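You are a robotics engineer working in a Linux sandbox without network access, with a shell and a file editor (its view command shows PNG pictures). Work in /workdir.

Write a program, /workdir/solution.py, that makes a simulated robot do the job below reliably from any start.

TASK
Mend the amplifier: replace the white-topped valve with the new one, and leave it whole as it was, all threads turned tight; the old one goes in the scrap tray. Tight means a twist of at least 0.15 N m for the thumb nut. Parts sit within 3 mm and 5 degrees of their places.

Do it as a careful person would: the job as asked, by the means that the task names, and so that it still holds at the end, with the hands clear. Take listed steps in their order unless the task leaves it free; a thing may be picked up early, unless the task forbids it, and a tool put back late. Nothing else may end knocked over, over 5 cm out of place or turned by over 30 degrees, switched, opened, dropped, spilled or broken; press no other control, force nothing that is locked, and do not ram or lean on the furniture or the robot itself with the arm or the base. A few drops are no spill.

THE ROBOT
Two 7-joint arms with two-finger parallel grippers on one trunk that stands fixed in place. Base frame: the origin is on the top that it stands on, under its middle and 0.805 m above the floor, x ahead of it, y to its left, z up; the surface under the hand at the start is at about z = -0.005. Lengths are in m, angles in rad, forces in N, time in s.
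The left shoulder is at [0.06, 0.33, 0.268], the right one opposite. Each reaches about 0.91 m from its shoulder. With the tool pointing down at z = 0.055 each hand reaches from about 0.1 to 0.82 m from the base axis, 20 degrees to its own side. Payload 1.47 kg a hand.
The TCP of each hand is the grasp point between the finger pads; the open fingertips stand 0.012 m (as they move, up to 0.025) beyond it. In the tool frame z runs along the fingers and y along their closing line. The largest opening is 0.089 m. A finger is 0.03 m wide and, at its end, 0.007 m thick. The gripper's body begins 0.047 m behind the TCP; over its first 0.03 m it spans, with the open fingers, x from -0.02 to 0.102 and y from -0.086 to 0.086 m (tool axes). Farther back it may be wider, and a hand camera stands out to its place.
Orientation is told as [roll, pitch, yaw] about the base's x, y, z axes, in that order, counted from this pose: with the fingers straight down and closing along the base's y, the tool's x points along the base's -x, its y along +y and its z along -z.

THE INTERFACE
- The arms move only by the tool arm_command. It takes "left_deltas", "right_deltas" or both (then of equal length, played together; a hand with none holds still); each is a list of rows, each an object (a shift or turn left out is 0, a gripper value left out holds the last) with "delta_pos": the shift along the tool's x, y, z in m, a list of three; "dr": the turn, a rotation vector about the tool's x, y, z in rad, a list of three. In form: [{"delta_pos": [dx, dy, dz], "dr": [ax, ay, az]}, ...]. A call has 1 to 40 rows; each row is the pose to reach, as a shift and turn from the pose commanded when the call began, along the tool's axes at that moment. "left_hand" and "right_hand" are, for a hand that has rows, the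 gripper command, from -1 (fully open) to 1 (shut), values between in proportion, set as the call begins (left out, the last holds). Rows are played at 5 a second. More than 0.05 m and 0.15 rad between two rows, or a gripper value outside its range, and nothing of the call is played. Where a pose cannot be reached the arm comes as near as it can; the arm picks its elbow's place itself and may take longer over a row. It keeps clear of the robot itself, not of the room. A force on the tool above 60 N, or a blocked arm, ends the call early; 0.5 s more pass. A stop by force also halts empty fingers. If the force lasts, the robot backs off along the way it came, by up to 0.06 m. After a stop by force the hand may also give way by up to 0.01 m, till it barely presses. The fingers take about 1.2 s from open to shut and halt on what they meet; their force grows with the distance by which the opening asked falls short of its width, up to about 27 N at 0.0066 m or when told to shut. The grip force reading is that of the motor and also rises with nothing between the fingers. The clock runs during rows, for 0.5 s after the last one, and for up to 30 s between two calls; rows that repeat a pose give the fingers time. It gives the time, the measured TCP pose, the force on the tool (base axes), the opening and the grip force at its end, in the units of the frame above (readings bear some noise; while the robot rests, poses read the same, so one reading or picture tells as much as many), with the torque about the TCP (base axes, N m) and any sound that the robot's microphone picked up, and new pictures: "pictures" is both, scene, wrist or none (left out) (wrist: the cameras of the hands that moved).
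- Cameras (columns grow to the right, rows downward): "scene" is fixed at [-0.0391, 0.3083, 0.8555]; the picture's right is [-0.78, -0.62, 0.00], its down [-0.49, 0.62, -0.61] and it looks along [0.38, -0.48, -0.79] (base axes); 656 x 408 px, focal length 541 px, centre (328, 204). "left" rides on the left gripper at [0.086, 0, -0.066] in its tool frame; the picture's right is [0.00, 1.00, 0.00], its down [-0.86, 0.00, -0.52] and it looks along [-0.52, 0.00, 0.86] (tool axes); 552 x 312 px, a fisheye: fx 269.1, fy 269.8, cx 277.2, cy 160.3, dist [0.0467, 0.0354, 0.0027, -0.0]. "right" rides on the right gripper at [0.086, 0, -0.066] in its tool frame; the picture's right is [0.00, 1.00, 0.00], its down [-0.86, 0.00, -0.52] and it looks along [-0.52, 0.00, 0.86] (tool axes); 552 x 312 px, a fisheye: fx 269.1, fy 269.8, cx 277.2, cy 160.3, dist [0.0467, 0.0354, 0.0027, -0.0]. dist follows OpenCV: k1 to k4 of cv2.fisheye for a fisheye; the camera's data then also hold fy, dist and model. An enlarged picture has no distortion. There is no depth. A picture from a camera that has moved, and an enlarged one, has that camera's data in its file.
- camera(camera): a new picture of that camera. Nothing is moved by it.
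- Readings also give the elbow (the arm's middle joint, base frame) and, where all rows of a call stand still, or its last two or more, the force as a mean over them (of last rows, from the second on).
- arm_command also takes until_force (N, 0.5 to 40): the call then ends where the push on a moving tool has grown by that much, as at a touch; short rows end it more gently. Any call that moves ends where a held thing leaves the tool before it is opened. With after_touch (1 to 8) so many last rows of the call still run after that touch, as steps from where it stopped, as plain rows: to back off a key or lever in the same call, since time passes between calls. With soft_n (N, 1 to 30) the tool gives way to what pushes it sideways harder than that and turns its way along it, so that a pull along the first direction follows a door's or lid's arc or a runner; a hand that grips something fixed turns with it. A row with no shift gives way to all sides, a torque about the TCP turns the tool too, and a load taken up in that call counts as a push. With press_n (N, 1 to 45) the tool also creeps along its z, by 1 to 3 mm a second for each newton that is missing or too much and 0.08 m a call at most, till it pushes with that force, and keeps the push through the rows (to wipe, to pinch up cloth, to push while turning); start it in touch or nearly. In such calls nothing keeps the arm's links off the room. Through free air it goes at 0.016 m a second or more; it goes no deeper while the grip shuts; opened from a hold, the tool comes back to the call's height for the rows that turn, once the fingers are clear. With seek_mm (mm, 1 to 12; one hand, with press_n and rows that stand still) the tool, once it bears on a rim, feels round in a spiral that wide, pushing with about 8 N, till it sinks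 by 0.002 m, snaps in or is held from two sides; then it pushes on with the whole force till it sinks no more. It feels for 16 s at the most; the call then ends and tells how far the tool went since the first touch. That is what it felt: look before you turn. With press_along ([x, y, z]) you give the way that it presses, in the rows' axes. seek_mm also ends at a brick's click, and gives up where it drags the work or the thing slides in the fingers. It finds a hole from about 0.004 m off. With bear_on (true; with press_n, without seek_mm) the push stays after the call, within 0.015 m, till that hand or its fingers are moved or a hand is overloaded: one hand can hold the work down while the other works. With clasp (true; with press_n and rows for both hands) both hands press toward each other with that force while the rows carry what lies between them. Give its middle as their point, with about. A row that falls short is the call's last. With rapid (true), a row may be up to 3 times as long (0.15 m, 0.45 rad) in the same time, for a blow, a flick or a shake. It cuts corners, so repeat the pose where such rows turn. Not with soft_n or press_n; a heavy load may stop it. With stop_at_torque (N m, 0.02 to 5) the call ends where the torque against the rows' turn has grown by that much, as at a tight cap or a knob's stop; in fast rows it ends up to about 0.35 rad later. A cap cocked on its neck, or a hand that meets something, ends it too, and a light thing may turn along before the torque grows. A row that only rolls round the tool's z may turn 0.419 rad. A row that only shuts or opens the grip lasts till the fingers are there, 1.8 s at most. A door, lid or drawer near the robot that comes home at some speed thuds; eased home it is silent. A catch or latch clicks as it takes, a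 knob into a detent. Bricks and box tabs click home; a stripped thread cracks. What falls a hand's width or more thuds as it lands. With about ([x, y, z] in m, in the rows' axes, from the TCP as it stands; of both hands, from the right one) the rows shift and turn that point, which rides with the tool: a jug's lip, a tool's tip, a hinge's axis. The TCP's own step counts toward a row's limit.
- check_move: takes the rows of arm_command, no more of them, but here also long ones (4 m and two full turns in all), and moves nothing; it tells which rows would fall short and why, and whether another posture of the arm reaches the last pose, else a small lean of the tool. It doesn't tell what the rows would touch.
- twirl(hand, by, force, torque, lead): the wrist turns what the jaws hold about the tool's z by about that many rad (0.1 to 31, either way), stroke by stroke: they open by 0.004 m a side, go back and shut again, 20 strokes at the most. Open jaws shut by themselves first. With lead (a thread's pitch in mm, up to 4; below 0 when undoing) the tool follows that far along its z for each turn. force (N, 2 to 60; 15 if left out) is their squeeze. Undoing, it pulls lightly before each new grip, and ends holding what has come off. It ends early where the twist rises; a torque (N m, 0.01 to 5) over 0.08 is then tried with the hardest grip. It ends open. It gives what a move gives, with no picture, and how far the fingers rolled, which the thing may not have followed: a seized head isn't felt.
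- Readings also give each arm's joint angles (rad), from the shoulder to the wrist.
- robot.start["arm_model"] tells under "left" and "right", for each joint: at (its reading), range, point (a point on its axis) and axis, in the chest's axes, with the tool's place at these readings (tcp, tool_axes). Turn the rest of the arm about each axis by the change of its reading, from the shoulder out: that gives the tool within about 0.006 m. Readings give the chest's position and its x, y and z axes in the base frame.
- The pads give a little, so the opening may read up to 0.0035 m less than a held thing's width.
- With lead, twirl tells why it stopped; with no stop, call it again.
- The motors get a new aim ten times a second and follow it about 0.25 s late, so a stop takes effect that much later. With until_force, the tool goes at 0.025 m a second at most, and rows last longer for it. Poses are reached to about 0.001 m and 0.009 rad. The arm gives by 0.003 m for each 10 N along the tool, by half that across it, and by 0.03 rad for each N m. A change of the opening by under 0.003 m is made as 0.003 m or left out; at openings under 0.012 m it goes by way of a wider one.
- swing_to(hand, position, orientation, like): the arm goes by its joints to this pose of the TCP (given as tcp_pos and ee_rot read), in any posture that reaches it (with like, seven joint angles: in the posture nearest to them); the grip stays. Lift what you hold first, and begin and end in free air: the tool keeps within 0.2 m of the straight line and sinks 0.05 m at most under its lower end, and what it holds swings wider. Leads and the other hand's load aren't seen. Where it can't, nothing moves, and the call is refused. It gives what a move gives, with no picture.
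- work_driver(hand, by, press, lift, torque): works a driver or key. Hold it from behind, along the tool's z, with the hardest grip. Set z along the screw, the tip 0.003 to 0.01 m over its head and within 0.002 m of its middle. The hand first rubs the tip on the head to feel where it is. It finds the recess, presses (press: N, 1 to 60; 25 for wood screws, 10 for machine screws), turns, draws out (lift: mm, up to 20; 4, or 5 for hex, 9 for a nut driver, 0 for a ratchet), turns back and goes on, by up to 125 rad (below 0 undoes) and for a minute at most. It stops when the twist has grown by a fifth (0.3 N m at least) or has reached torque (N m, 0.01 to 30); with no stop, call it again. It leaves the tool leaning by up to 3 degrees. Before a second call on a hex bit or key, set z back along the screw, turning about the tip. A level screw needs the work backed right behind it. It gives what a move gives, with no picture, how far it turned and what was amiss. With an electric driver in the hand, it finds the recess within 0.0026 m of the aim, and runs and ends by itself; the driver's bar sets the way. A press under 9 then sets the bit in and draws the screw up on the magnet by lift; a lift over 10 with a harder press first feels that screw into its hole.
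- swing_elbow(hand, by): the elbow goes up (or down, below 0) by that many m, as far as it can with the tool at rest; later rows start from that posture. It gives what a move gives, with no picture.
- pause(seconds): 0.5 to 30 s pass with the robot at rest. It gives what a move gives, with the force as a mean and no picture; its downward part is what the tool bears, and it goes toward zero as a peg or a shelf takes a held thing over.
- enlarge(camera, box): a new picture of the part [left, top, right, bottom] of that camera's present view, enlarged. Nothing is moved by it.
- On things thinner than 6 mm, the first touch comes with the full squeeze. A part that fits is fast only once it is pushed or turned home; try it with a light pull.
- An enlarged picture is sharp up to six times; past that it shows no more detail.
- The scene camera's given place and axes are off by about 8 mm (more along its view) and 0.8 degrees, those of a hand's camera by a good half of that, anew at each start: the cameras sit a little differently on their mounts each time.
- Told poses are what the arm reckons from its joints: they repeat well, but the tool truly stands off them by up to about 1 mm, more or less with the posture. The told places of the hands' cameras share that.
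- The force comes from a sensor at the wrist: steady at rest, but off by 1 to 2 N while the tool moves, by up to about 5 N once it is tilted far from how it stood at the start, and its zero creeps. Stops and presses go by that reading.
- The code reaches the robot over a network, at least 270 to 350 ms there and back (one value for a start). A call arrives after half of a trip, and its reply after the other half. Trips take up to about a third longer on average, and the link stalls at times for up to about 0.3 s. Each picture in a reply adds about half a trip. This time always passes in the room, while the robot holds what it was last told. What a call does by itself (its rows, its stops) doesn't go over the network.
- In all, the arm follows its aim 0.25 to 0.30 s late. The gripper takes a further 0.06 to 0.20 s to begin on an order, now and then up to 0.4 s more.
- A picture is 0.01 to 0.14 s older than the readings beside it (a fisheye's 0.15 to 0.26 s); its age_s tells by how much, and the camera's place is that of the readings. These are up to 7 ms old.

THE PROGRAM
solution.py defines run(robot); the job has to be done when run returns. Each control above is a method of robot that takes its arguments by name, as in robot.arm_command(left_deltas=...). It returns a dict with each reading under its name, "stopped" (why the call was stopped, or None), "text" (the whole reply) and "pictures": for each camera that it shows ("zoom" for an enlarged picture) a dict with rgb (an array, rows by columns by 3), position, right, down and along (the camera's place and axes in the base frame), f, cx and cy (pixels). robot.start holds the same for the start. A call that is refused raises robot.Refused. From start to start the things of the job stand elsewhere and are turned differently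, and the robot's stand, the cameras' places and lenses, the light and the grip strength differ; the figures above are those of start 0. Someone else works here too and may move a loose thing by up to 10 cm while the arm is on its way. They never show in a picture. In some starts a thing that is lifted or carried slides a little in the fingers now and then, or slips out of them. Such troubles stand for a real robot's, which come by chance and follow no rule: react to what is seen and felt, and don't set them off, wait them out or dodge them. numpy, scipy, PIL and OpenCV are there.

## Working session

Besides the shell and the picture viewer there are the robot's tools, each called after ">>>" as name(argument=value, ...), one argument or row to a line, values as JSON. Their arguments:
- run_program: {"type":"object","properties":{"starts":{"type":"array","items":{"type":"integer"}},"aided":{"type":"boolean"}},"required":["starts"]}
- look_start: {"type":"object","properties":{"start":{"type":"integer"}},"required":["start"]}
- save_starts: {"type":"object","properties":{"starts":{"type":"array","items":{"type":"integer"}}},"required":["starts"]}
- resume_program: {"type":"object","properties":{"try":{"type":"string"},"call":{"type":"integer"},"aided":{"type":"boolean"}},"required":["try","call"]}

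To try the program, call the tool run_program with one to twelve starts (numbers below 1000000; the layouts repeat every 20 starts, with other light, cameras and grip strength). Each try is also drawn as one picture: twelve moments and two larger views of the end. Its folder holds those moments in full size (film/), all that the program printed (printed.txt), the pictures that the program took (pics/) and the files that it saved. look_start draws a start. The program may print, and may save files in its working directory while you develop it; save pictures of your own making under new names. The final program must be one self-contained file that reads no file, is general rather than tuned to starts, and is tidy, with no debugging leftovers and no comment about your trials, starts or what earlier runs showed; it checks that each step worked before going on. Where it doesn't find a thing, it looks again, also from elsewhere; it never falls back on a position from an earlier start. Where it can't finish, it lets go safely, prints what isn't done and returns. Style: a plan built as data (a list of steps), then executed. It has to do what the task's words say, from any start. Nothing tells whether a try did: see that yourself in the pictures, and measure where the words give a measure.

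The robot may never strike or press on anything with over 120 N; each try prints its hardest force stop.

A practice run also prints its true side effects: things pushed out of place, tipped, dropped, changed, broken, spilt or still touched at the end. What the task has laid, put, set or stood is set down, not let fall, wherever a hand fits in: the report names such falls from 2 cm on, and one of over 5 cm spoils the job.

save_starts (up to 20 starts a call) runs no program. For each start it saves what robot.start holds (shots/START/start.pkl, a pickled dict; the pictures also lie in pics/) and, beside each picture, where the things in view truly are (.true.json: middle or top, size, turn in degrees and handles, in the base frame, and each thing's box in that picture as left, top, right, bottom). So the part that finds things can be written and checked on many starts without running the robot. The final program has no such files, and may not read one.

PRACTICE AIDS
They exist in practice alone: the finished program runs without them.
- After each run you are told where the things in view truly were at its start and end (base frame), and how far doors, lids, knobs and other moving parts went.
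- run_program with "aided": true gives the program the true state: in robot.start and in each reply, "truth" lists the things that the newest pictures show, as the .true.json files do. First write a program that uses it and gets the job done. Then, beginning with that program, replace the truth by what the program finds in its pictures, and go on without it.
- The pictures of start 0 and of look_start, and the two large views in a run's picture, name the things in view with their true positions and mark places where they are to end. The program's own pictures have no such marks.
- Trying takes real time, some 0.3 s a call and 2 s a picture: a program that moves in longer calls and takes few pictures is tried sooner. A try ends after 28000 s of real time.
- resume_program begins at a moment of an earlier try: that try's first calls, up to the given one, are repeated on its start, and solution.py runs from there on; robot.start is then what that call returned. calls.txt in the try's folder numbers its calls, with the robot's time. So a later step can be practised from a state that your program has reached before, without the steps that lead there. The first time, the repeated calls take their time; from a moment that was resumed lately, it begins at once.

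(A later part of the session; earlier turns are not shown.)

```bash
cd /workdir && ls w | head -80 && wc -l w/p*.py && cat w/p5_job.py
```

```text
a.png
b.png
bak
bak2
bak3
bak4
build.py
cal13.pkl
data.py
dev.py
e1.py
e2.py
e3.py
e4.py
ed.py
end.py
final_a.py
flip.py
ik.py
lib0.py
lint.py
mk.py
mont.py
moves.py
nt.sh
off.py
old
p1_base.py
p2_parts.py
p3_vision.py
p4_arm.py
p5_job.py
probe1.py
qh.py
stops.py
t1.py
t10.py
t11.py
t12.py
t13.py
t2.py
t3.py
t4.py
t5.py
t6.py
t7.py
t8.py
t9.py
t_box.py
t_choose.py
t_col.py
t_fall.py
t_fall2.py
t_fit.py
tip.py
tr.py
truth.txt
v0.py
  128 w/p1_base.py
  148 w/p2_parts.py
  270 w/p3_vision.py
  189 w/p4_arm.py
  818 w/p5_job.py
   42 w/probe1.py
 1595 total
# ----------------------------------------------------------------------------------- the job

LOOKOUT = 0.27                              # over the mat, for the TCP while it searches
PEEK = 0.045                                # over a grasp, for the last look
ACROSS = turn(z=QUARTER) @ FLIP             # fingers across a part's length, camera over its hole
ALONG = turn(z=np.pi) @ FLIP                # fingers closing along it
PLAY = 0.014                                # how much wider than a part the fingers open
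HOVER = 0.0015                              # of the fingers over what a valve lies on
STROKE = 2.25                               # the wrist turns a nut between -STROKE and STROKE
LEAD = PITCH * STROKE / np.pi               # how far a nut goes in one stroke
TIGHT = 0.24                                # N m, with a margin over the 0.15 asked
LEAN = np.radians(62)                       # of the hand that takes a lying valve to plug it in


def valve_grasp(valve, along=0.016, lean=LEAN, side=1):
    """The tool on a valve, leaning to its top; side 1 has the camera towards the pins."""
    rise = FINGERTIP * np.cos(lean) + 0.015 * abs(np.sin(lean)) - VALVE_RADIUS + HOVER
    return valve @ shift(0, along, rise) @ turn(x=-lean) @ turn(z=side * QUARTER) @ FLIP


def top_grasp(part, pose, lean=0.0):
    """The tool on a flat-topped part, leaning about its fingertips."""
    tips = shift(z=part.grip - FINGERTIP + 0.013 * abs(lean))
    return pose @ tips @ turn(x=lean) @ shift(z=FINGERTIP) @ ACROSS


def alike(part, pose):
    """The poses in which a flat-topped part looks the same."""
    count = 20 if part.shape in NUTS else 2
    return [pose @ turn(z=2 * np.pi * number / count) for number in range(count)]


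def grasps(part):
    """The ways to take a thing from where it lies, as (drawback, its pose, the tool's pose)."""
    if part.shape is VALVE:
        return [(0.05 * abs(along) + 0.004 * abs(lean),
                 part.lying, valve_grasp(part.lying, along, lean, side))
                for along in spread(0.03, 0.005) for side in (-1, 1) for lean in spread(0.5, 0.25)]
    alongs = spread(-UPTURNED_NUT.hold, 0.005) if part.shape in NUTS else spread(0.095 * part.rough, 0.008)
    return [(0.03 * (abs(lean) + abs(roll)) + 0.003 * abs(along - part.shape.hold) / part.shape.half[1]
             + 0.002 * (turned and part.shape not in NUTS),
             pose, top_grasp(part, pose @ shift(y=along) @ turn(y=roll), lean))
            for turned, pose in enumerate(alike(part, part.lying)) for along in alongs
            for lean in spread(0.4, 0.2) for roll in spread(0.3 * part.rough, 0.15)]


def spiral(step, rounds):
    """Sideways shifts to try one after another, from the middle outwards."""
    return [shift(), shift()] + [
        shift(ring * step * np.sin(angle), ring * step * np.cos(angle))
        for ring in range(1, rounds + 1) for angle in np.arange(4 * ring) * QUARTER / ring]


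def apart(one, other):
    return norm(origin(one)[:2] - origin(other)[:2])


class Job:
    """What is known of the work, and the steps that it takes."""

    def __init__(self, robot):
        self.arm, self.helper = Arm(robot, 'left'), Arm(robot, 'right')
        self.eye = Eye(robot, self.arm)
        self.parts = list_parts()
        self.amp = shift(0.3, 0, MAT_Z)     # until it has been found
        self.socket_y = None
        self.bar_tint = None                # its hue and purity
        self.bar_hole = None                # whether its upper side shows a hole in the middle
        self.load = None                    # the part that the left hand carries
        self.held = None                    # its pose in the tool's frame
        self.foiled = []                    # tool poses at which the hand has met something

    # ---- getting about

    def free_z(self, *tools):
        """The TCP's height at which fingers and load clear the amplifier in all these attitudes."""
        points = [(0, 0, FINGERTIP), *(apply(self.held, self.load.footprint[:, :3]) if self.load else [])]
        return self.amp[2, 3] + CLEAR - min((points @ tool[2, :3]).min() for tool in tools)

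    def travel(self, pose, width=None):
        """Goes to a pose by way of the height at which nothing is in the way."""
        near = apart(pose, self.arm.aim) < 0.01 and pose[2, 3] > self.amp[2, 3] + CLEAR
        self.arm.travel(pose, 0 if near and not self.load else self.free_z(self.arm.aim, pose), width)

    def pass_via(self, places):
        for place in places:
            self.travel(self.amp @ place @ inv(self.held))

    def unwind(self):
        """Brings the arm back to its plain posture, over the amplifier, if its links have rolled."""
        if abs(self.arm.joints[[2, 4]]).max() > 0.4:
            self.travel(self.amp @ shift(z=LOOKOUT) @ ACROSS)
            self.arm.swing(self.arm.aim)

    def overlook(self, spot, aside=shift()):
        """Takes the hand over a spot, as far as it may go, and gives a wide view of that."""
        reach, bearing = self.arm.polar(aside @ spot @ FLIP)[:2]
        over = self.arm.from_polar(np.clip(reach - 0.03, NEAREST, FARTHEST),
                                   bearing + 0.04 / reach, self.amp[2, 3] + LOOKOUT, -0.9)
        self.travel(shift(min(0, MAT_BACK - (inv(self.amp) @ over)[0, 3])) @ over,
                    None if self.load else WIDEST)
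        return self.eye.look(spot, 0.15, 0.15)

    def park_helper(self):
        self.helper.back_off(0.03)
        self.helper.travel(shift(0.25, -0.56, 0.4) @ turn(z=-1.2) @ FLIP, 0.3)

    def withdraw(self):
        """Takes the left hand clear; a load that has found no place is set down where it is."""
        if self.load:
            self.arm.lower(LOOKOUT, 3, step=0.005)
            self.arm.grip(self.load.width + PLAY)
            self.load = None
        self.travel(shift(0.3, 0.25, 0.36) @ ACROSS, WIDEST)

    def places(self, parts):
        """Those parts whose place is known, each with its pose."""
        return [(part, self.amp @ part.seat if part.lying is None else part.lying)
                for part in parts if part.lying is not None or part.seat is not None]

    def obstacles(self, but):
        """All that stands on the mat but one part, as (frame, block) pairs."""
        others = self.places(part for part in self.parts.values() if part is not but)
        return ([(self.amp, block) for block in FIXTURES]
                + [(pose, block) for part, pose in others for block in part.blocks])

    def choose(self, options, wrist=2.4):
        """The best of (merit, tool pose, details) options that the arm can come down to."""
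        def drawback(option):
            merit, tool = option[:2]
            unlike = [apart(tool, miss) + 0.02 * abs(tool[:3, 0] @ miss[:3, 1]) for miss in self.foiled]
            return 0.02 * np.exp(-np.array(unlike) / 0.01).sum() - merit

        options = sorted((each for each in options if abs(self.arm.polar(each[1])[3]) < wrist), key=drawback)
        for merit, tool, *details in options[:20] + options[20::len(options) // 60 + 1]:
            if self.arm.can_reach(shift(z=0.2) @ tool, tool):
                note('chose', merit, self.arm.polar(tool))  #D
                return (tool, *details)
        raise Setback('the place is out of reach')

    # ---- the amplifier

    def find_amplifier(self):
        for x, y, yaw in ((0.3, 0.08, 0), (0.26, -0.05, 0), (0.36, 0.2, 0.5), (0.3, 0.15, QUARTER)):
            self.travel(shift(x, y, 0.38) @ turn(z=yaw) @ FLIP, WIDEST)
            under = shift(x, y, self.amp[2, 3] + CAGE_TOP)
            score, top = self.eye.look(under, 0.12, 0.2).match(CLOSED_TOP, under, 0.15, np.pi)
            note('amplifier', score, origin(top), heading(top))  #D
            if score > CLOSED_TOP.hint:
                self.amp = top @ shift(z=-CAGE_TOP)
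                return
        raise Setback('the amplifier is not to be seen')

    def sight_nut(self, guess, reach, depth):
        pose = self.eye.see(NUT, guess, reach, depth=depth)
        require(pose is not None, 'a nut is not on its stud')
        return pose

    def feel_height(self, pose, doubt):
        """Touches a level surface with shut fingers and gives its height."""
        above = pose @ shift(z=FINGERTIP + doubt) @ ACROSS
        self.arm.travel(above, above[2, 3] + 0.02, width=0)
        require(self.arm.lower(2 * doubt, 3), 'nothing was felt where the amplifier was seen')
        self.arm.lift(0.002)
        require(self.arm.lower(0.005, 2, step=0.0005), 'a touch could not be repeated')
        height = self.arm.tool[2, 3] - FINGERTIP
        self.arm.lift(0.04)
        return height

    def calibrate(self):
        """Finds the amplifier, looks at its nuts from all sides and touches it."""
        self.find_amplifier()
        tops = [self.amp @ shift(0, y, NUT_TOP) for y in (STUD_Y, -STUD_Y)]
        sightings = []

        def sight(*nuts):
            for nut in nuts:
                pose, view = self.sight_nut(tops[nut], 0.025, 0.025), self.eye.view
                sightings.append((nut, view, view.trace(NUT.edges, pose, 3)))
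                tops[nut] = tops[nut] @ shift(*view.onto(tops[nut], origin(pose)) / 2)

        self.travel(self.amp @ shift(z=LOOKOUT) @ ACROSS, WIDEST)
        sight(0, 1)
        for wrist in np.linspace(-STROKE, STROKE, 4):
            self.arm.move(self.arm.with_wrist(shift(z=0.05) @ tops[0] @ FLIP, wrist))
            sight(0)
        self.arm.move(self.amp @ shift(z=NUT_TOP + 0.05) @ ACROSS)
        sight(0, 1)
        self.place_amplifier(*self.eye.calibrate(sightings, tops, tops[0][2, 3]), self.amp[2, 3])
        cage_z = self.feel_height(self.amp @ shift(z=CAGE_TOP), 0.02)
        nut_z = self.feel_height(level(self.amp @ shift(y=STUD_Y), cage_z + 0.016), 0.008)
        self.place_amplifier(*self.eye.calibrate(sightings, tops, nut_z), cage_z - CAGE_TOP)

    def place_amplifier(self, left, right, mat_z):
        span = (left - right)[:2]
        note('amp', (left + right) / 2, np.arctan2(-span[0], span[1]), mat_z, 'span', norm(span))  #D
        require(abs(norm(span) - 2 * STUD_Y) < 0.003, 'the studs are seen at the wrong distance')
        self.amp = shift(*right[:2], mat_z) @ turn(z=np.arctan2(-span[0], span[1])) @ shift(y=STUD_Y)

    def survey(self):
        """Measures the amplifier's place anew from its studs, or from the nuts on them."""
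        self.unwind()
        for height, reach in ((0.055, 0.008), (0.07, 0.03), (0.125, 0.08)):
            self.travel(self.amp @ shift(z=STUD_TOP + height) @ ACROSS, WIDEST)
            tops = [self.sight_stud(self.parts[name], reach) for name in ('left nut', 'right nut')]
            if all(top is not None for top in tops):
                return self.place_amplifier(*map(origin, tops), self.amp[2, 3])
        raise Setback('the studs are not to be seen')

    def sight_stud(self, nut, reach):
        """The top of a nut's stud, or of the nut if that is on it."""
        if nut.lying is None:
            return self.eye.see(NUT, self.amp @ nut.seat, reach, depth=0.006)
        return self.eye.see(STUD, self.amp @ level(nut.seat, STUD_TOP), reach)

    # ---- loose things

    def looks_like(self, part, pose):
        """Whether what has been seen with a part's outline has its colours, too."""
        view = self.eye.view
        if part.shape is VALVE:
            band = view.colour(pose @ shift(0, np.mean(BAND), VALVE_RADIUS), 0.003)
            dome = view.colour(pose @ shift(0, DOME + 0.007, 0.008), 0.006)
            note('colours', band, dome)  #D
            return is_red(band, 0.65) and (dome.mean() > 0.7 * band[0]) == (part.name == 'old valve')
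        return part.shape is not TRAY or is_red(view.colour(pose, 0.04), 0.6)

    def spot_in(self, view, part, spot):
        """The pose of a loose thing that a wide view shows round a spot, or None."""
        guises = ([[FALLEN_CAGE], [CAGE]] if part.shape in CAGES
                  else [NUTS] if part.shape in NUTS else [[part.shape]])
        others = [other for other in self.parts.values()
                  if other is not part and other.shape in guises[0] and not other.lost]
        for floor, shapes in product(LEVELS, guises):
            usual = shapes[-1]
            taken = [self.amp @ shift(*STAND)] * (usual not in CAGES) + [pose for _, pose in self.places(others)]
            for _ in range(2):
                score, guess = view.match(usual, level(spot, self.amp[2, 3] + floor + usual.height),
                                          0.15, np.pi, taken=taken)
                note('search', part.name, floor, score, origin(guess))  #D
                if score < usual.hint:
                    break
                closer = self.eye.look(guess, *[max(usual.half) + 0.02] * 2)
                nearly = closer.match(usual, guess, 0.035, np.pi, taken=taken)[1]
                for shape in shapes:
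                    pose = self.eye.see(shape, nearly, 0.008, 0.06, 0.02, loose=True)
                    if pose is not None and self.looks_like(part, pose):
                        part.shape, part.breadth = shape, None
                        return pose
                taken.append(guess)
        return None

    def trace_bar(self, view, bar, spot):
        """The pose of the bar that a wide view shows round a spot, however it lies, or None."""
        for guess in view.streaks(level(spot, self.amp[2, 3] + CHASSIS_TOP), self.bar_tint):
            views = [self.overlook(guess, aside) for aside in spiral(0.07, 1)[1:]]
            agreement, pose, bar.breadth = fit_bar(views, self.bar_tint, guess)
            note('trace', agreement, origin(inv(self.amp) @ pose), heading(inv(self.amp) @ pose), pose[2, 1], bar.breadth)  #D
            if agreement > 0.35 and 0.004 < bar.breadth < bar.width + 0.005:
                return pose
        return None

    def search(self, part):
        """Looks for a loose thing from above: round where it last was, then all over the mat."""
        spots = [self.amp @ shift(x, y) for x, y in (
            (-0.04, -0.2), (-0.1, -0.04), (-0.02, -0.34), (0.08, -0.12), (0.02, 0.22), (0.04, 0.42))]
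        if part.lying is not None:
            spots = [offset @ part.lying for offset in spiral(0.08, 1)[1:]] + spots
        for spot in spots:
            view = self.overlook(level(spot, self.amp[2, 3] + part.height))
            pose = (self.trace_bar if part.shape is BAR else self.spot_in)(view, part, spot)
< truncated lines 338-553 >
...          if helper.feel(grasp, 3, 0.003):
                helper.move(helper.aim @ shift(z=-HOVER))
            helper.grip(0)
            self.eye.look(arm.tool @ self.held, 0.03, 0.03)  #D
            require(helper.width > part.height / 2, f'the right hand did not get hold of the {part.name}')
            arm.grip(part.width + 0.02)
            helper.move(grasp @ turn(z=QUARTER), grasp @ turn(z=np.pi))
            self.eye.look(arm.tool @ self.held, 0.03, 0.03)  #D
        finally:
            arm.grip(0)
            helper.grip(part.height + 0.02)
            helper.move(helper.aim @ shift(z=-0.06))
        self.park_helper()

    def recover(self):
        """Frees the hands after a setback: a load is put down, or noted as lost."""
        arm = self.arm
        if arm.stopped:
            self.foiled.append(arm.tool)
        arm.rest()
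        free_z = self.free_z(arm.tool)
        if not (self.load and self.holds(self.load) and arm.back_off(free_z - arm.tool[2, 3])):
            if self.load:
                self.load.lying, self.load.lost, self.load = arm.tool @ self.held, True, None
            arm.grip(min(arm.width + 0.01, WIDEST))
            require(arm.back_off(free_z - arm.tool[2, 3]), 'the hand is caught')
        if self.helper.tool[2, 3] < 0.35:
            self.park_helper()
        if self.load:
            self.park()

    # ---- cage and bar

    def take_off(self, name):
        part = self.parts[name]
        if part.lying is None or part.lost and self.is_home(part):
            self.take_stock()
            self.survey()
            pose = self.eye.see(part.shape, self.amp @ part.seat, 0.006, 0.03, 0.002)
            require(pose is not None, f'the {name} is not on its studs')
            if part.shape is BAR:
                self.bar_tint = hue_and_purity(self.eye.view.colour(pose @ shift(y=0.02), 0.008))
                self.bar_hole = self.eye.view.shows_hole(pose)
            self.seize(part, pose, top_grasp(part, pose))
            self.carry(part)
            rise = STUD_TOP - part.seat[2, 3] + part.height + 0.01
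            require(not self.arm.lower(-rise, 12, step=0.005), f'the {name} is stuck')
            self.pass_via(part.way)
        elif part.lost:
            self.pick_up(part)
        if self.load:
            self.park()

    def put_on(self, name):
        part, arm = self.parts[name], self.arm
        if not part.lost:
            self.survey()
        elif self.is_home(part):
            return
        self.pick_up_straight(part)
        if part.shape is BAR and self.eye.view.shows_hole(part.lying) != self.bar_hole:
            self.turn_over(shift(0, -BAR.half[1], -0.003), 0.027)
        self.pass_via(part.way[::-1])
        clear = self.amp @ shift(z=CLEAR + part.height)
        self.travel(clear @ inv(self.held))
        self.check_hold()
        arm.move(clear @ inv(self.held))
        entry = self.amp @ shift(z=STUD_TOP + (part.height if part.shape is BAR else 0.002))
        require(not arm.feel(shift(z=0.004) @ entry @ inv(self.held), 4, 0.005), f'the {name} caught')
        self.offer(entry, [(0, y, 0) for y in (-STUD_Y, STUD_Y)], 0.006)
        self.set_down(self.amp @ part.seat)
        self.survey()
        require(self.is_home(part), f'the {name} is not home')

    def is_home(self, part):
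        seat = self.amp @ part.seat
        self.travel(self.amp @ shift(z=STUD_TOP + 0.055) @ ACROSS, WIDEST)
        pose = self.eye.see(part.shape, seat, 0.006, 0.03, 0.003)
        part.lost = pose is None or norm(origin(pose) - origin(seat)) > 0.002
        if not part.lost:
            part.lying = part.breadth = None
        return not part.lost

    # ---- thumb nuts

    def sight_nut_on_stud(self, nut, wrist):
        seat = self.amp @ nut.seat
        self.travel(self.arm.with_wrist(shift(z=0.053) @ seat @ FLIP, wrist), 0.05)
        return self.sight_nut(shift(z=0.004) @ seat, 0.006, 0.006)

    def grip_nut(self, nut, wrist):
        """Takes hold of a nut that is on its stud; tells how high it stands over its seat."""
        self.survey()
        top = self.sight_nut_on_stud(nut, wrist)
        top = self.arm.with_wrist(top @ FLIP, wrist) @ inv(ACROSS)
        self.seize(nut, top, top_grasp(nut, top))
        nut.lost = False
        return top[2, 3] - self.amp[2, 3] - NUT_TOP

    def nut_is_free(self):
        """Pulls lightly at the nut in the fingers."""
        arm, home = self.arm, self.arm.aim
        height = arm.tool[2, 3]
        arm.play([shift(z=0.0025) @ home] * 2)
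        note('pull', (arm.tool[2, 3] - height) * 1000, arm.force)  #D
        if arm.tool[2, 3] - height > 0.0015 and not arm.lower(-0.018, 5, step=0.003):
            return True
        arm.move(home)
        return False

    def undo_nut(self, name):
        nut, arm = self.parts[name], self.arm
        if nut.lying is None:
            self.grip_nut(nut, -STROKE)
            for _ in range(12):
                arm.roll(2 * STROKE, LEAD, 0)
                if self.nut_is_free():
                    self.carry(nut)
                    self.pass_via(nut.way)
                    break
                arm.roll(-2 * STROKE, 0, nut.width + 0.01)
            require(self.load, f'the {name} does not come off')
        elif nut.lost:
            self.pick_up(nut)
        if self.load:
            self.park()

    def start_nut(self, name):
        """Sets a nut on the tip of its stud."""
        nut = self.parts[name]
        if not nut.lost:
            self.survey()
        self.pick_up_straight(nut)
        if nut.shape is UPTURNED_NUT:
            self.turn_over(turn(z=np.pi) @ shift(0, -NUT.half[1], -0.0085), 0.0045)
            nut.shape, self.held = NUT, self.held @ shift(z=-0.004)
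        self.pass_via(nut.way)
        entry = self.amp @ level(nut.seat, STUD_TOP + nut.height)
        self.travel(shift(z=0.03) @ entry @ inv(self.held))
        stud = self.sight_stud(nut, 0.008)
        require(stud is not None, 'a stud is not to be seen')
        self.check_hold()
        self.offer(stud @ shift(z=nut.height), [(0, 0, -nut.height)], 0.005)
        self.set_down(shift(z=-0.005) @ entry)
        nut.lost = self.eye.see(NUT, nut.lying, 0.004, depth=0.003) is None
        require(not nut.lost, f'the {name} did not stay on its stud')
        nut.lying = None

    def tighten_nut(self, name):
        nut, arm = self.parts[name], self.arm
        left = self.grip_nut(nut, STROKE)
        while True:
            arm.play([arm.aim] * 4 + [shift(z=-0.001) @ arm.aim], 0)
            if arm.roll(-2 * STROKE, -LEAD, step=0.41 if left > 0.002 else 0.15, stop_at_torque=0.1):
                break
            left -= LEAD
            require(left > -0.002, f'the {name} does not take the thread')
            arm.roll(2 * STROKE, 0.001, nut.width + 0.01)
        if arm.polar(arm.aim)[3] < -0.9:
            arm.roll(np.pi, 0, nut.width + 0.01)
            arm.grip(0)
        twists = [0, 0]
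        while min(twists[-2:]) < TIGHT and len(twists) < 28:
            arm.roll(-0.06, 0)
            twists.append(arm.torque[2])
        note('twists', np.array(twists))  #D
        require(sorted(twists)[-2] >= 0.8 * TIGHT, f'the {name} does not come tight')
        arm.grip(nut.width + PLAY)
        top = self.sight_nut_on_stud(nut, arm.polar(arm.aim)[3])
        require(top[2, 3] - self.amp[2, 3] < NUT_TOP + 0.002, f'the {name} is tight short of its seat')

    # ---- valves

    def socket(self):
        """The frame of a valve that is home in the socket, its z towards the front."""
        place = self.amp @ shift(0, self.socket_y, SOCKET_TOP - FOOT)
        return place @ turn(z=0.25 - QUARTER) @ turn(x=QUARTER)

    def find_old_valve(self):
        self.survey()
        view = self.eye.look(self.amp @ shift(z=0.1), 0.02, 0.06)
        whiteness = [view.colour(self.amp @ shift(0, y, 0.1), 0.006).min() for y in SOCKETS_Y]
        note('white', np.array(whiteness))  #D
        require(max(whiteness) > 1.5 * np.median(whiteness), 'no valve has a white top')
        self.socket_y = SOCKETS_Y[int(np.argmax(whiteness))]

    def hold_amplifier(self):
        """Presses on the chassis in front of the right stud, the right hand leaning out of the way."""
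        tip = self.amp @ shift(-0.026, -0.108, CHASSIS_TOP) @ turn(0, 0.12, 0.15)
        touch = tip @ turn(x=0.35) @ turn(z=QUARTER) @ FLIP @ shift(-0.013, 0, -FINGERTIP)
        near = touch @ shift(z=-0.12)
        self.helper.travel(shift(z=0.12) @ near, 0, width=0)
        self.helper.swing(self.helper.aim, flare=1.5)
        self.helper.travel(near, self.amp[2, 3] + LOOKOUT)
        self.helper.aim = self.helper.tool
        require(not self.helper.feel(shift(z=0.006) @ touch, 6, 0.005), 'the right hand met something')
        require(self.helper.lower(0.012, 3, step=0.0005), 'the chassis was not felt')
        require(not all(self.helper.press(force, bear_on=True) for force in (18, 14, 10)),
                'the right hand does not bear on the chassis')

    def pull_old_valve(self):
        """Pulls the valve with a leaning hand and lays it down, to be carried on with an upright one."""
        valve = self.parts['old valve']
        if valve.lying is None:
            self.take_stock()
            self.survey()
            grasp = valve_grasp(self.socket())
            self.travel(shift(z=0.055) @ grasp, valve.width + 0.01)
            self.hold_amplifier()
            self.seize(valve, self.socket(), grasp, valve.width + 0.01)
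            require(not self.arm.lower(-0.025, 40, step=0.0015), 'the old valve is stuck')
            self.carry(valve)
            self.arm.lift(0.11)
            self.park_helper()
            self.park()

    def lay_in_tray(self, tray):
        """Lays the valve that is held in the tray: flat, or one end first if the reach is long."""
        hand = hand_balls(self.load.width + PLAY)
        for _ in range(3):
            if tray.lost:
                self.find(tray)
            options, blocks = [], self.obstacles(self.load)
            for droop, bearing in product(spread(0.4, 0.2), spread(np.pi, 0.35)):
                rise = TRAY_FLOOR - TRAY_RIM + VALVE_RADIUS + 0.036 * abs(np.sin(droop))
                valve = tray.lying @ shift(z=rise) @ turn(z=bearing) @ turn(x=droop)
                tool = valve @ inv(self.held)
                reach, _, _, wrist = self.arm.polar(tool @ shift(z=-WRIST))[:4]
                drawback = 0.1 * abs(droop) + max(0, reach - FARTHEST) + 0.005 * abs(wrist + 0.9)
                options.append((min(clearance(tool, hand, blocks), 0.005) * 10 - drawback, tool, valve))
            tool, valve = self.choose(options)
            self.travel(shift(z=0.06) @ tool)
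            if self.confirm(tray):
                return self.set_down(valve, 0.025)
        raise Setback('the scrap tray does not stay where it is seen')

    def is_scrapped(self, valve, tray):
        self.find(valve)
        return apart(valve.lying, tray.lying) < 0.045

    def scrap_old_valve(self):
        valve, tray = self.parts['old valve'], self.parts['scrap tray']
        self.find(tray)
        if not self.is_scrapped(valve, tray):
            self.pick_up(valve)
            self.lay_in_tray(tray)
            require(self.is_scrapped(valve, tray), 'the old valve is not in the tray')

    def lay_new_valve_ready(self):
        """Moves the new valve to the free end of the mat, where the hand has room to lean."""
        self.take_stock()
        self.pick_up(self.parts['new valve'])
        self.park()

    def plug_new_valve(self):
        valve, arm = self.parts['new valve'], self.arm
        if valve.lost:
            self.lay_new_valve_ready()
        self.survey()
        socket = self.socket()
        over = shift(z=PIN_LENGTH + 0.004) @ socket
        self.take(valve, valve_grasp(valve.lying), valve.width + PLAY)
        self.travel(shift(z=0.012) @ over @ inv(self.held))
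        self.check_hold()
        arm.settle(over @ inv(self.held), apply(self.held, [(0, FOOT - PIN_LENGTH, 0)]))
        arm.lower(0.007, 3, step=0.0005)
        upright = arm.tool
        arm.press(13)
        note('seek', (upright[2, 3] - arm.tool[2, 3]) * 1000)  #D
        if upright[2, 3] - arm.tool[2, 3] < 0.001:
            arm.press(13, seek_mm=3)
        require(upright[2, 3] - arm.tool[2, 3] > 0.001, 'the pins do not find the socket')
        for force in (22, 32, 44):
            arm.move(at_height(upright, arm.aim[2, 3]))
            arm.press(force)
            pose = self.eye.see(VALVE, socket, 0.009, 0.03, gripped=True)
            if pose is not None and pose[2, 3] < socket[2, 3] + 0.0015:
                arm.settle(at_height(upright, arm.aim[2, 3] + force * GIVE))
                arm.grip(valve.width + 0.01)
                self.load = valve.lying = None
                return arm.back_off(0.06)
        raise Setback('the new valve does not go home')


PLAN = [
    ('move the right hand aside', Job.park_helper),
    ('find the amplifier and calibrate the camera', Job.calibrate),
    ('undo the left nut', Job.undo_nut, 'left nut'),
    ('undo the right nut', Job.undo_nut, 'right nut'),
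    ('take the cage off', Job.take_off, 'cage'),
    ('take the bar off', Job.take_off, 'bar'),
    ('find the white-topped valve', Job.find_old_valve),
    ('pull the old valve', Job.pull_old_valve),
    ('put the old valve in the scrap tray', Job.scrap_old_valve),
    ('lay the new valve ready', Job.lay_new_valve_ready),
    ('plug the new valve in', Job.plug_new_valve),
    ('put the bar on', Job.put_on, 'bar'),
    ('put the cage on', Job.put_on, 'cage'),
    ('set the right nut on', Job.start_nut, 'right nut'),
    ('tighten the right nut', Job.tighten_nut, 'right nut'),
    ('set the left nut on', Job.start_nut, 'left nut'),
    ('tighten the left nut', Job.tighten_nut, 'left nut'),
    ('see that the old valve is still in the tray', Job.scrap_old_valve),
    ('take the hands clear', Job.withdraw),
]
ATTEMPTS = 5


def attempt(robot, aim, *actions):
    """Runs actions in turn; tells whether all of them went as meant."""
    try:
        for action in actions:
            action()
    except (Setback, robot.Refused) as trouble:
        print(f'Setback while trying to {aim}: {trouble}')
        note('SETBACK', aim, trouble)  #D
        return False
    return True


def run(robot):
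    job = Job(robot)
    for number, (aim, step, *things) in enumerate(PLAN):
        if not checkpoint(job, number, aim): continue  #D
        action = partial(step, job, *things)
        tries = [[action]] + [[job.recover, action]] * (ATTEMPTS - 1)
        if not any(attempt(robot, aim, *actions) for actions in tries):
            attempt(robot, 'free the hands', job.recover)
            attempt(robot, 'take the hands clear', job.withdraw)
            print('Not done:', '; '.join(entry[0] for entry in PLAN[number:]))
            return
    print('The amplifier is mended and the old valve is in the scrap tray.')
```

```bash
cd /workdir && sed -n 245,410p w/p5_job.py
```

```text
                for shape in shapes:
                    pose = self.eye.see(shape, nearly, 0.008, 0.06, 0.02, loose=True)
                    if pose is not None and self.looks_like(part, pose):
                        part.shape, part.breadth = shape, None
                        return pose
                taken.append(guess)
        return None

    def trace_bar(self, view, bar, spot):
        """The pose of the bar that a wide view shows round a spot, however it lies, or None."""
        for guess in view.streaks(level(spot, self.amp[2, 3] + CHASSIS_TOP), self.bar_tint):
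            views = [self.overlook(guess, aside) for aside in spiral(0.07, 1)[1:]]
            agreement, pose, bar.breadth = fit_bar(views, self.bar_tint, guess)
            note('trace', agreement, origin(inv(self.amp) @ pose), heading(inv(self.amp) @ pose), pose[2, 1], bar.breadth)  #D
            if agreement > 0.35 and 0.004 < bar.breadth < bar.width + 0.005:
                return pose
        return None

    def search(self, part):
        """Looks for a loose thing from above: round where it last was, then all over the mat."""
        spots = [self.amp @ shift(x, y) for x, y in (
            (-0.04, -0.2), (-0.1, -0.04), (-0.02, -0.34), (0.08, -0.12), (0.02, 0.22), (0.04, 0.42))]
        if part.lying is not None:
            spots = [offset @ part.lying for offset in spiral(0.08, 1)[1:]] + spots
        for spot in spots:
            view = self.overlook(level(spot, self.amp[2, 3] + part.height))
            pose = (self.trace_bar if part.shape is BAR else self.spot_in)(view, part, spot)
            part.lost = pose is None
            if not part.lost:
                part.lying = pose
                return

    def find(self, part):
        self.search(part)
        require(not part.lost, f'the {part.name} is not to be seen')

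    def take_stock(self):
        """Looks where the parts that have been taken off lie by now."""
        for part in self.parts.values():
            if part.seat is not None and part.lying is not None:
                if apart(part.lying, self.arm.aim) > 0.12:
                    self.overlook(part.lying)
                if not self.confirm(part):
                    self.search(part)

    def confirm(self, part):
        """A close look at whether a thing still lies where it was."""
        pose = self.eye.see(part.shape, part.lying, 0.012, 0.15, 0.003, loose=True)
        part.lost = pose is None
        if not part.lost:
            part.lying = pose
        return not part.lost

    def holds(self, part):
        return (0.004 if part.rough else part.width - 0.004) < self.arm.width < part.width + 0.002

    def seize(self, part, pose, grasp, opening=None, sink=0.0):
        """Comes down on a part and shuts the fingers. With sink, they feel for what it lies on."""
        self.arm.grip(opening or part.width + PLAY)
        part.lost = True
        require(not self.arm.feel(shift(z=0.004) @ grasp, 5, 0.004), 'the fingers met something')
        if self.arm.feel(shift(z=-sink) @ grasp, 3, 0.001):
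            self.arm.lift(HOVER)
        elif not part.rough:
            self.arm.settle(grasp)
        self.arm.grip(0)
        require(self.holds(part), f'the fingers did not get hold of the {part.name}')
        self.held = inv(grasp) @ pose

    def carry(self, part):
        """Notes that a part has come free and is in the hand."""
        require(self.holds(part), f'the fingers slipped off the {part.name}')
        self.load, part.lying, part.lost = part, self.arm.tool @ self.held, False

    def take(self, part, grasp, opening):
        """Picks a thing up from where it lies, after a last look from close by."""
        hold = inv(part.lying) @ grasp
        self.travel(shift(z=PEEK) @ grasp, opening + (0 if part.rough else 0.02))
        require(part.rough or self.confirm(part), f'the {part.name} is not where it was')
        grasp = part.lying @ hold
        self.arm.move(shift(z=0.035) @ grasp)
        self.seize(part, part.lying, grasp, opening, 0.008 if part.rough or part.shape is VALVE else 0)
        self.carry(part)
        if part.rough:
            ends = [part.lying @ shift(y=y) for y in (-STUD_Y, STUD_Y)]
            low, high = sorted(ends, key=lambda end: end[2, 3])
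            self.arm.feel(level(low, high[2, 3]) @ inv(low) @ self.arm.aim, 12)
        require(not self.arm.lower(-0.025, 12, step=0.005), f'the {part.name} is caught')

    def pinch(self, cage):
        """Picks the fallen cage up by an end and a slat, as it is too wide for the fingers that way."""
        arm, opening = self.arm, PINCH + 0.006
        hand, blocks = hand_balls(opening), self.obstacles(cage)
        options = []
        for y in (-0.0737, 0.0737):
            hold = shift(0, y, -0.001) @ turn(y=0.42) @ shift(z=0.0215) @ ALONG
            grasp = cage.lying @ hold
            options.append((min(clearance(grasp, hand, blocks), 0.01) - 0.01 * y, grasp, hold))
        hold = self.choose(options, wrist=2.85)[1]
        self.travel(cage.lying @ shift(-0.07, 0, 0.08) @ ALONG, WIDEST)
        require(self.confirm(cage), 'the cage is not where it was')
        cage.lost = True
        arm.move(shift(z=0.03) @ cage.lying @ hold, width=opening)
        for aside in sorted(spread(0.003, 0.001), key=abs):
            grasp, above = [cage.lying @ shift(0, aside, z) @ hold for z in (0, 0.011)]
            arm.settle(above, [(0, 0, FINGERTIP)])
            arm.feel(grasp, 2.5, 0.001)
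            note('pinch', aside, (arm.tool[2, 3] - grasp[2, 3]) * 1000)  #D
            if arm.tool[2, 3] < grasp[2, 3] + 0.003:
                break
        else:
            raise Setback('no finger goes in between the slats')
        arm.grip(0)
        self.eye.robot.camera(camera='left')  #D
        cage.shape, cage.breadth, self.held = CAGE, PINCH, inv(GRILLE @ hold)
        self.carry(cage)
        require(not arm.lower(-0.025, 12, step=0.005), 'the cage is caught')

    def pick_up(self, part):
        """Picks a thing up the way that leaves the hand most room and the camera a free view."""
        if part.lost or part.lying is None:
            self.find(part)
        part.lost = True
        if part.shape is FALLEN_CAGE:
            return self.pinch(part)
        options, blocks = [], self.obstacles(part)
        width = part.breadth + 0.002 if part.rough else part.width
        hands = {opening: hand_balls(opening) for opening in (width + PLAY, width + PLAY / 2)}
        for cost, pose, grasp in grasps(part):
            lens = origin(shift(z=PEEK) @ grasp @ Eye.MOUNT)
            sight = np.linspace([*origin(pose), 0.008], [*lens, 0], 12)[1:]
            cost += 0.0002 * abs(self.arm.polar(grasp)[3])
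            cost -= 0 if part.rough else 0.3 * min(clearance(shift(), sight, blocks), 0)
            for opening, hand in hands.items():
                room = min(clearance(grasp, hand, blocks), 0.005)
                options.append((room + 0.2 * opening - cost, grasp, pose, opening))
        grasp, part.lying, opening = self.choose(options)
        self.take(part, grasp, opening)

    def pick_up_straight(self, part):
        """Picks a thing up as it is best held, by way of its waiting place if need be."""
        self.pick_up(part)
        for _ in range(3):
            if not part.rough and self.held[2, 2] < -0.99 and abs(self.held[0, 3] - part.shape.hold) < 0.003:
                return
            self.park()
            self.pick_up(part)
        raise Setback(f'the {part.name} cannot be held straight')

    def set_down(self, pose, doubt=0.008):
        """Lowers the load from just over a pose until it bears, and lets go."""
        part, arm = self.load, self.arm
        goal_z = (pose @ inv(self.held))[2, 3]
        require(arm.lower(arm.aim[2, 3] - goal_z + 0.015, 3), f'the {part.name} met nothing to lie on')
        require(self.holds(part), f'the {part.name} slipped out')
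        require(arm.tool[2, 3] < goal_z + doubt, f'something is in the way of the {part.name}')
        pinched = part.shape is CAGE and part.rough
        self.eye.robot.camera(camera='left') if pinched else None  #D
        arm.grip(PINCH + 0.004 if pinched else part.width + PLAY)
        self.load, part.lying, part.breadth = None, pose, None
        if pinched:
            arm.move(arm.aim @ shift(z=-0.03), step=0.003)
        arm.lift(0.04)

    def free_places(self, part):
        """Where the load could wait, each place with its merit."""
```

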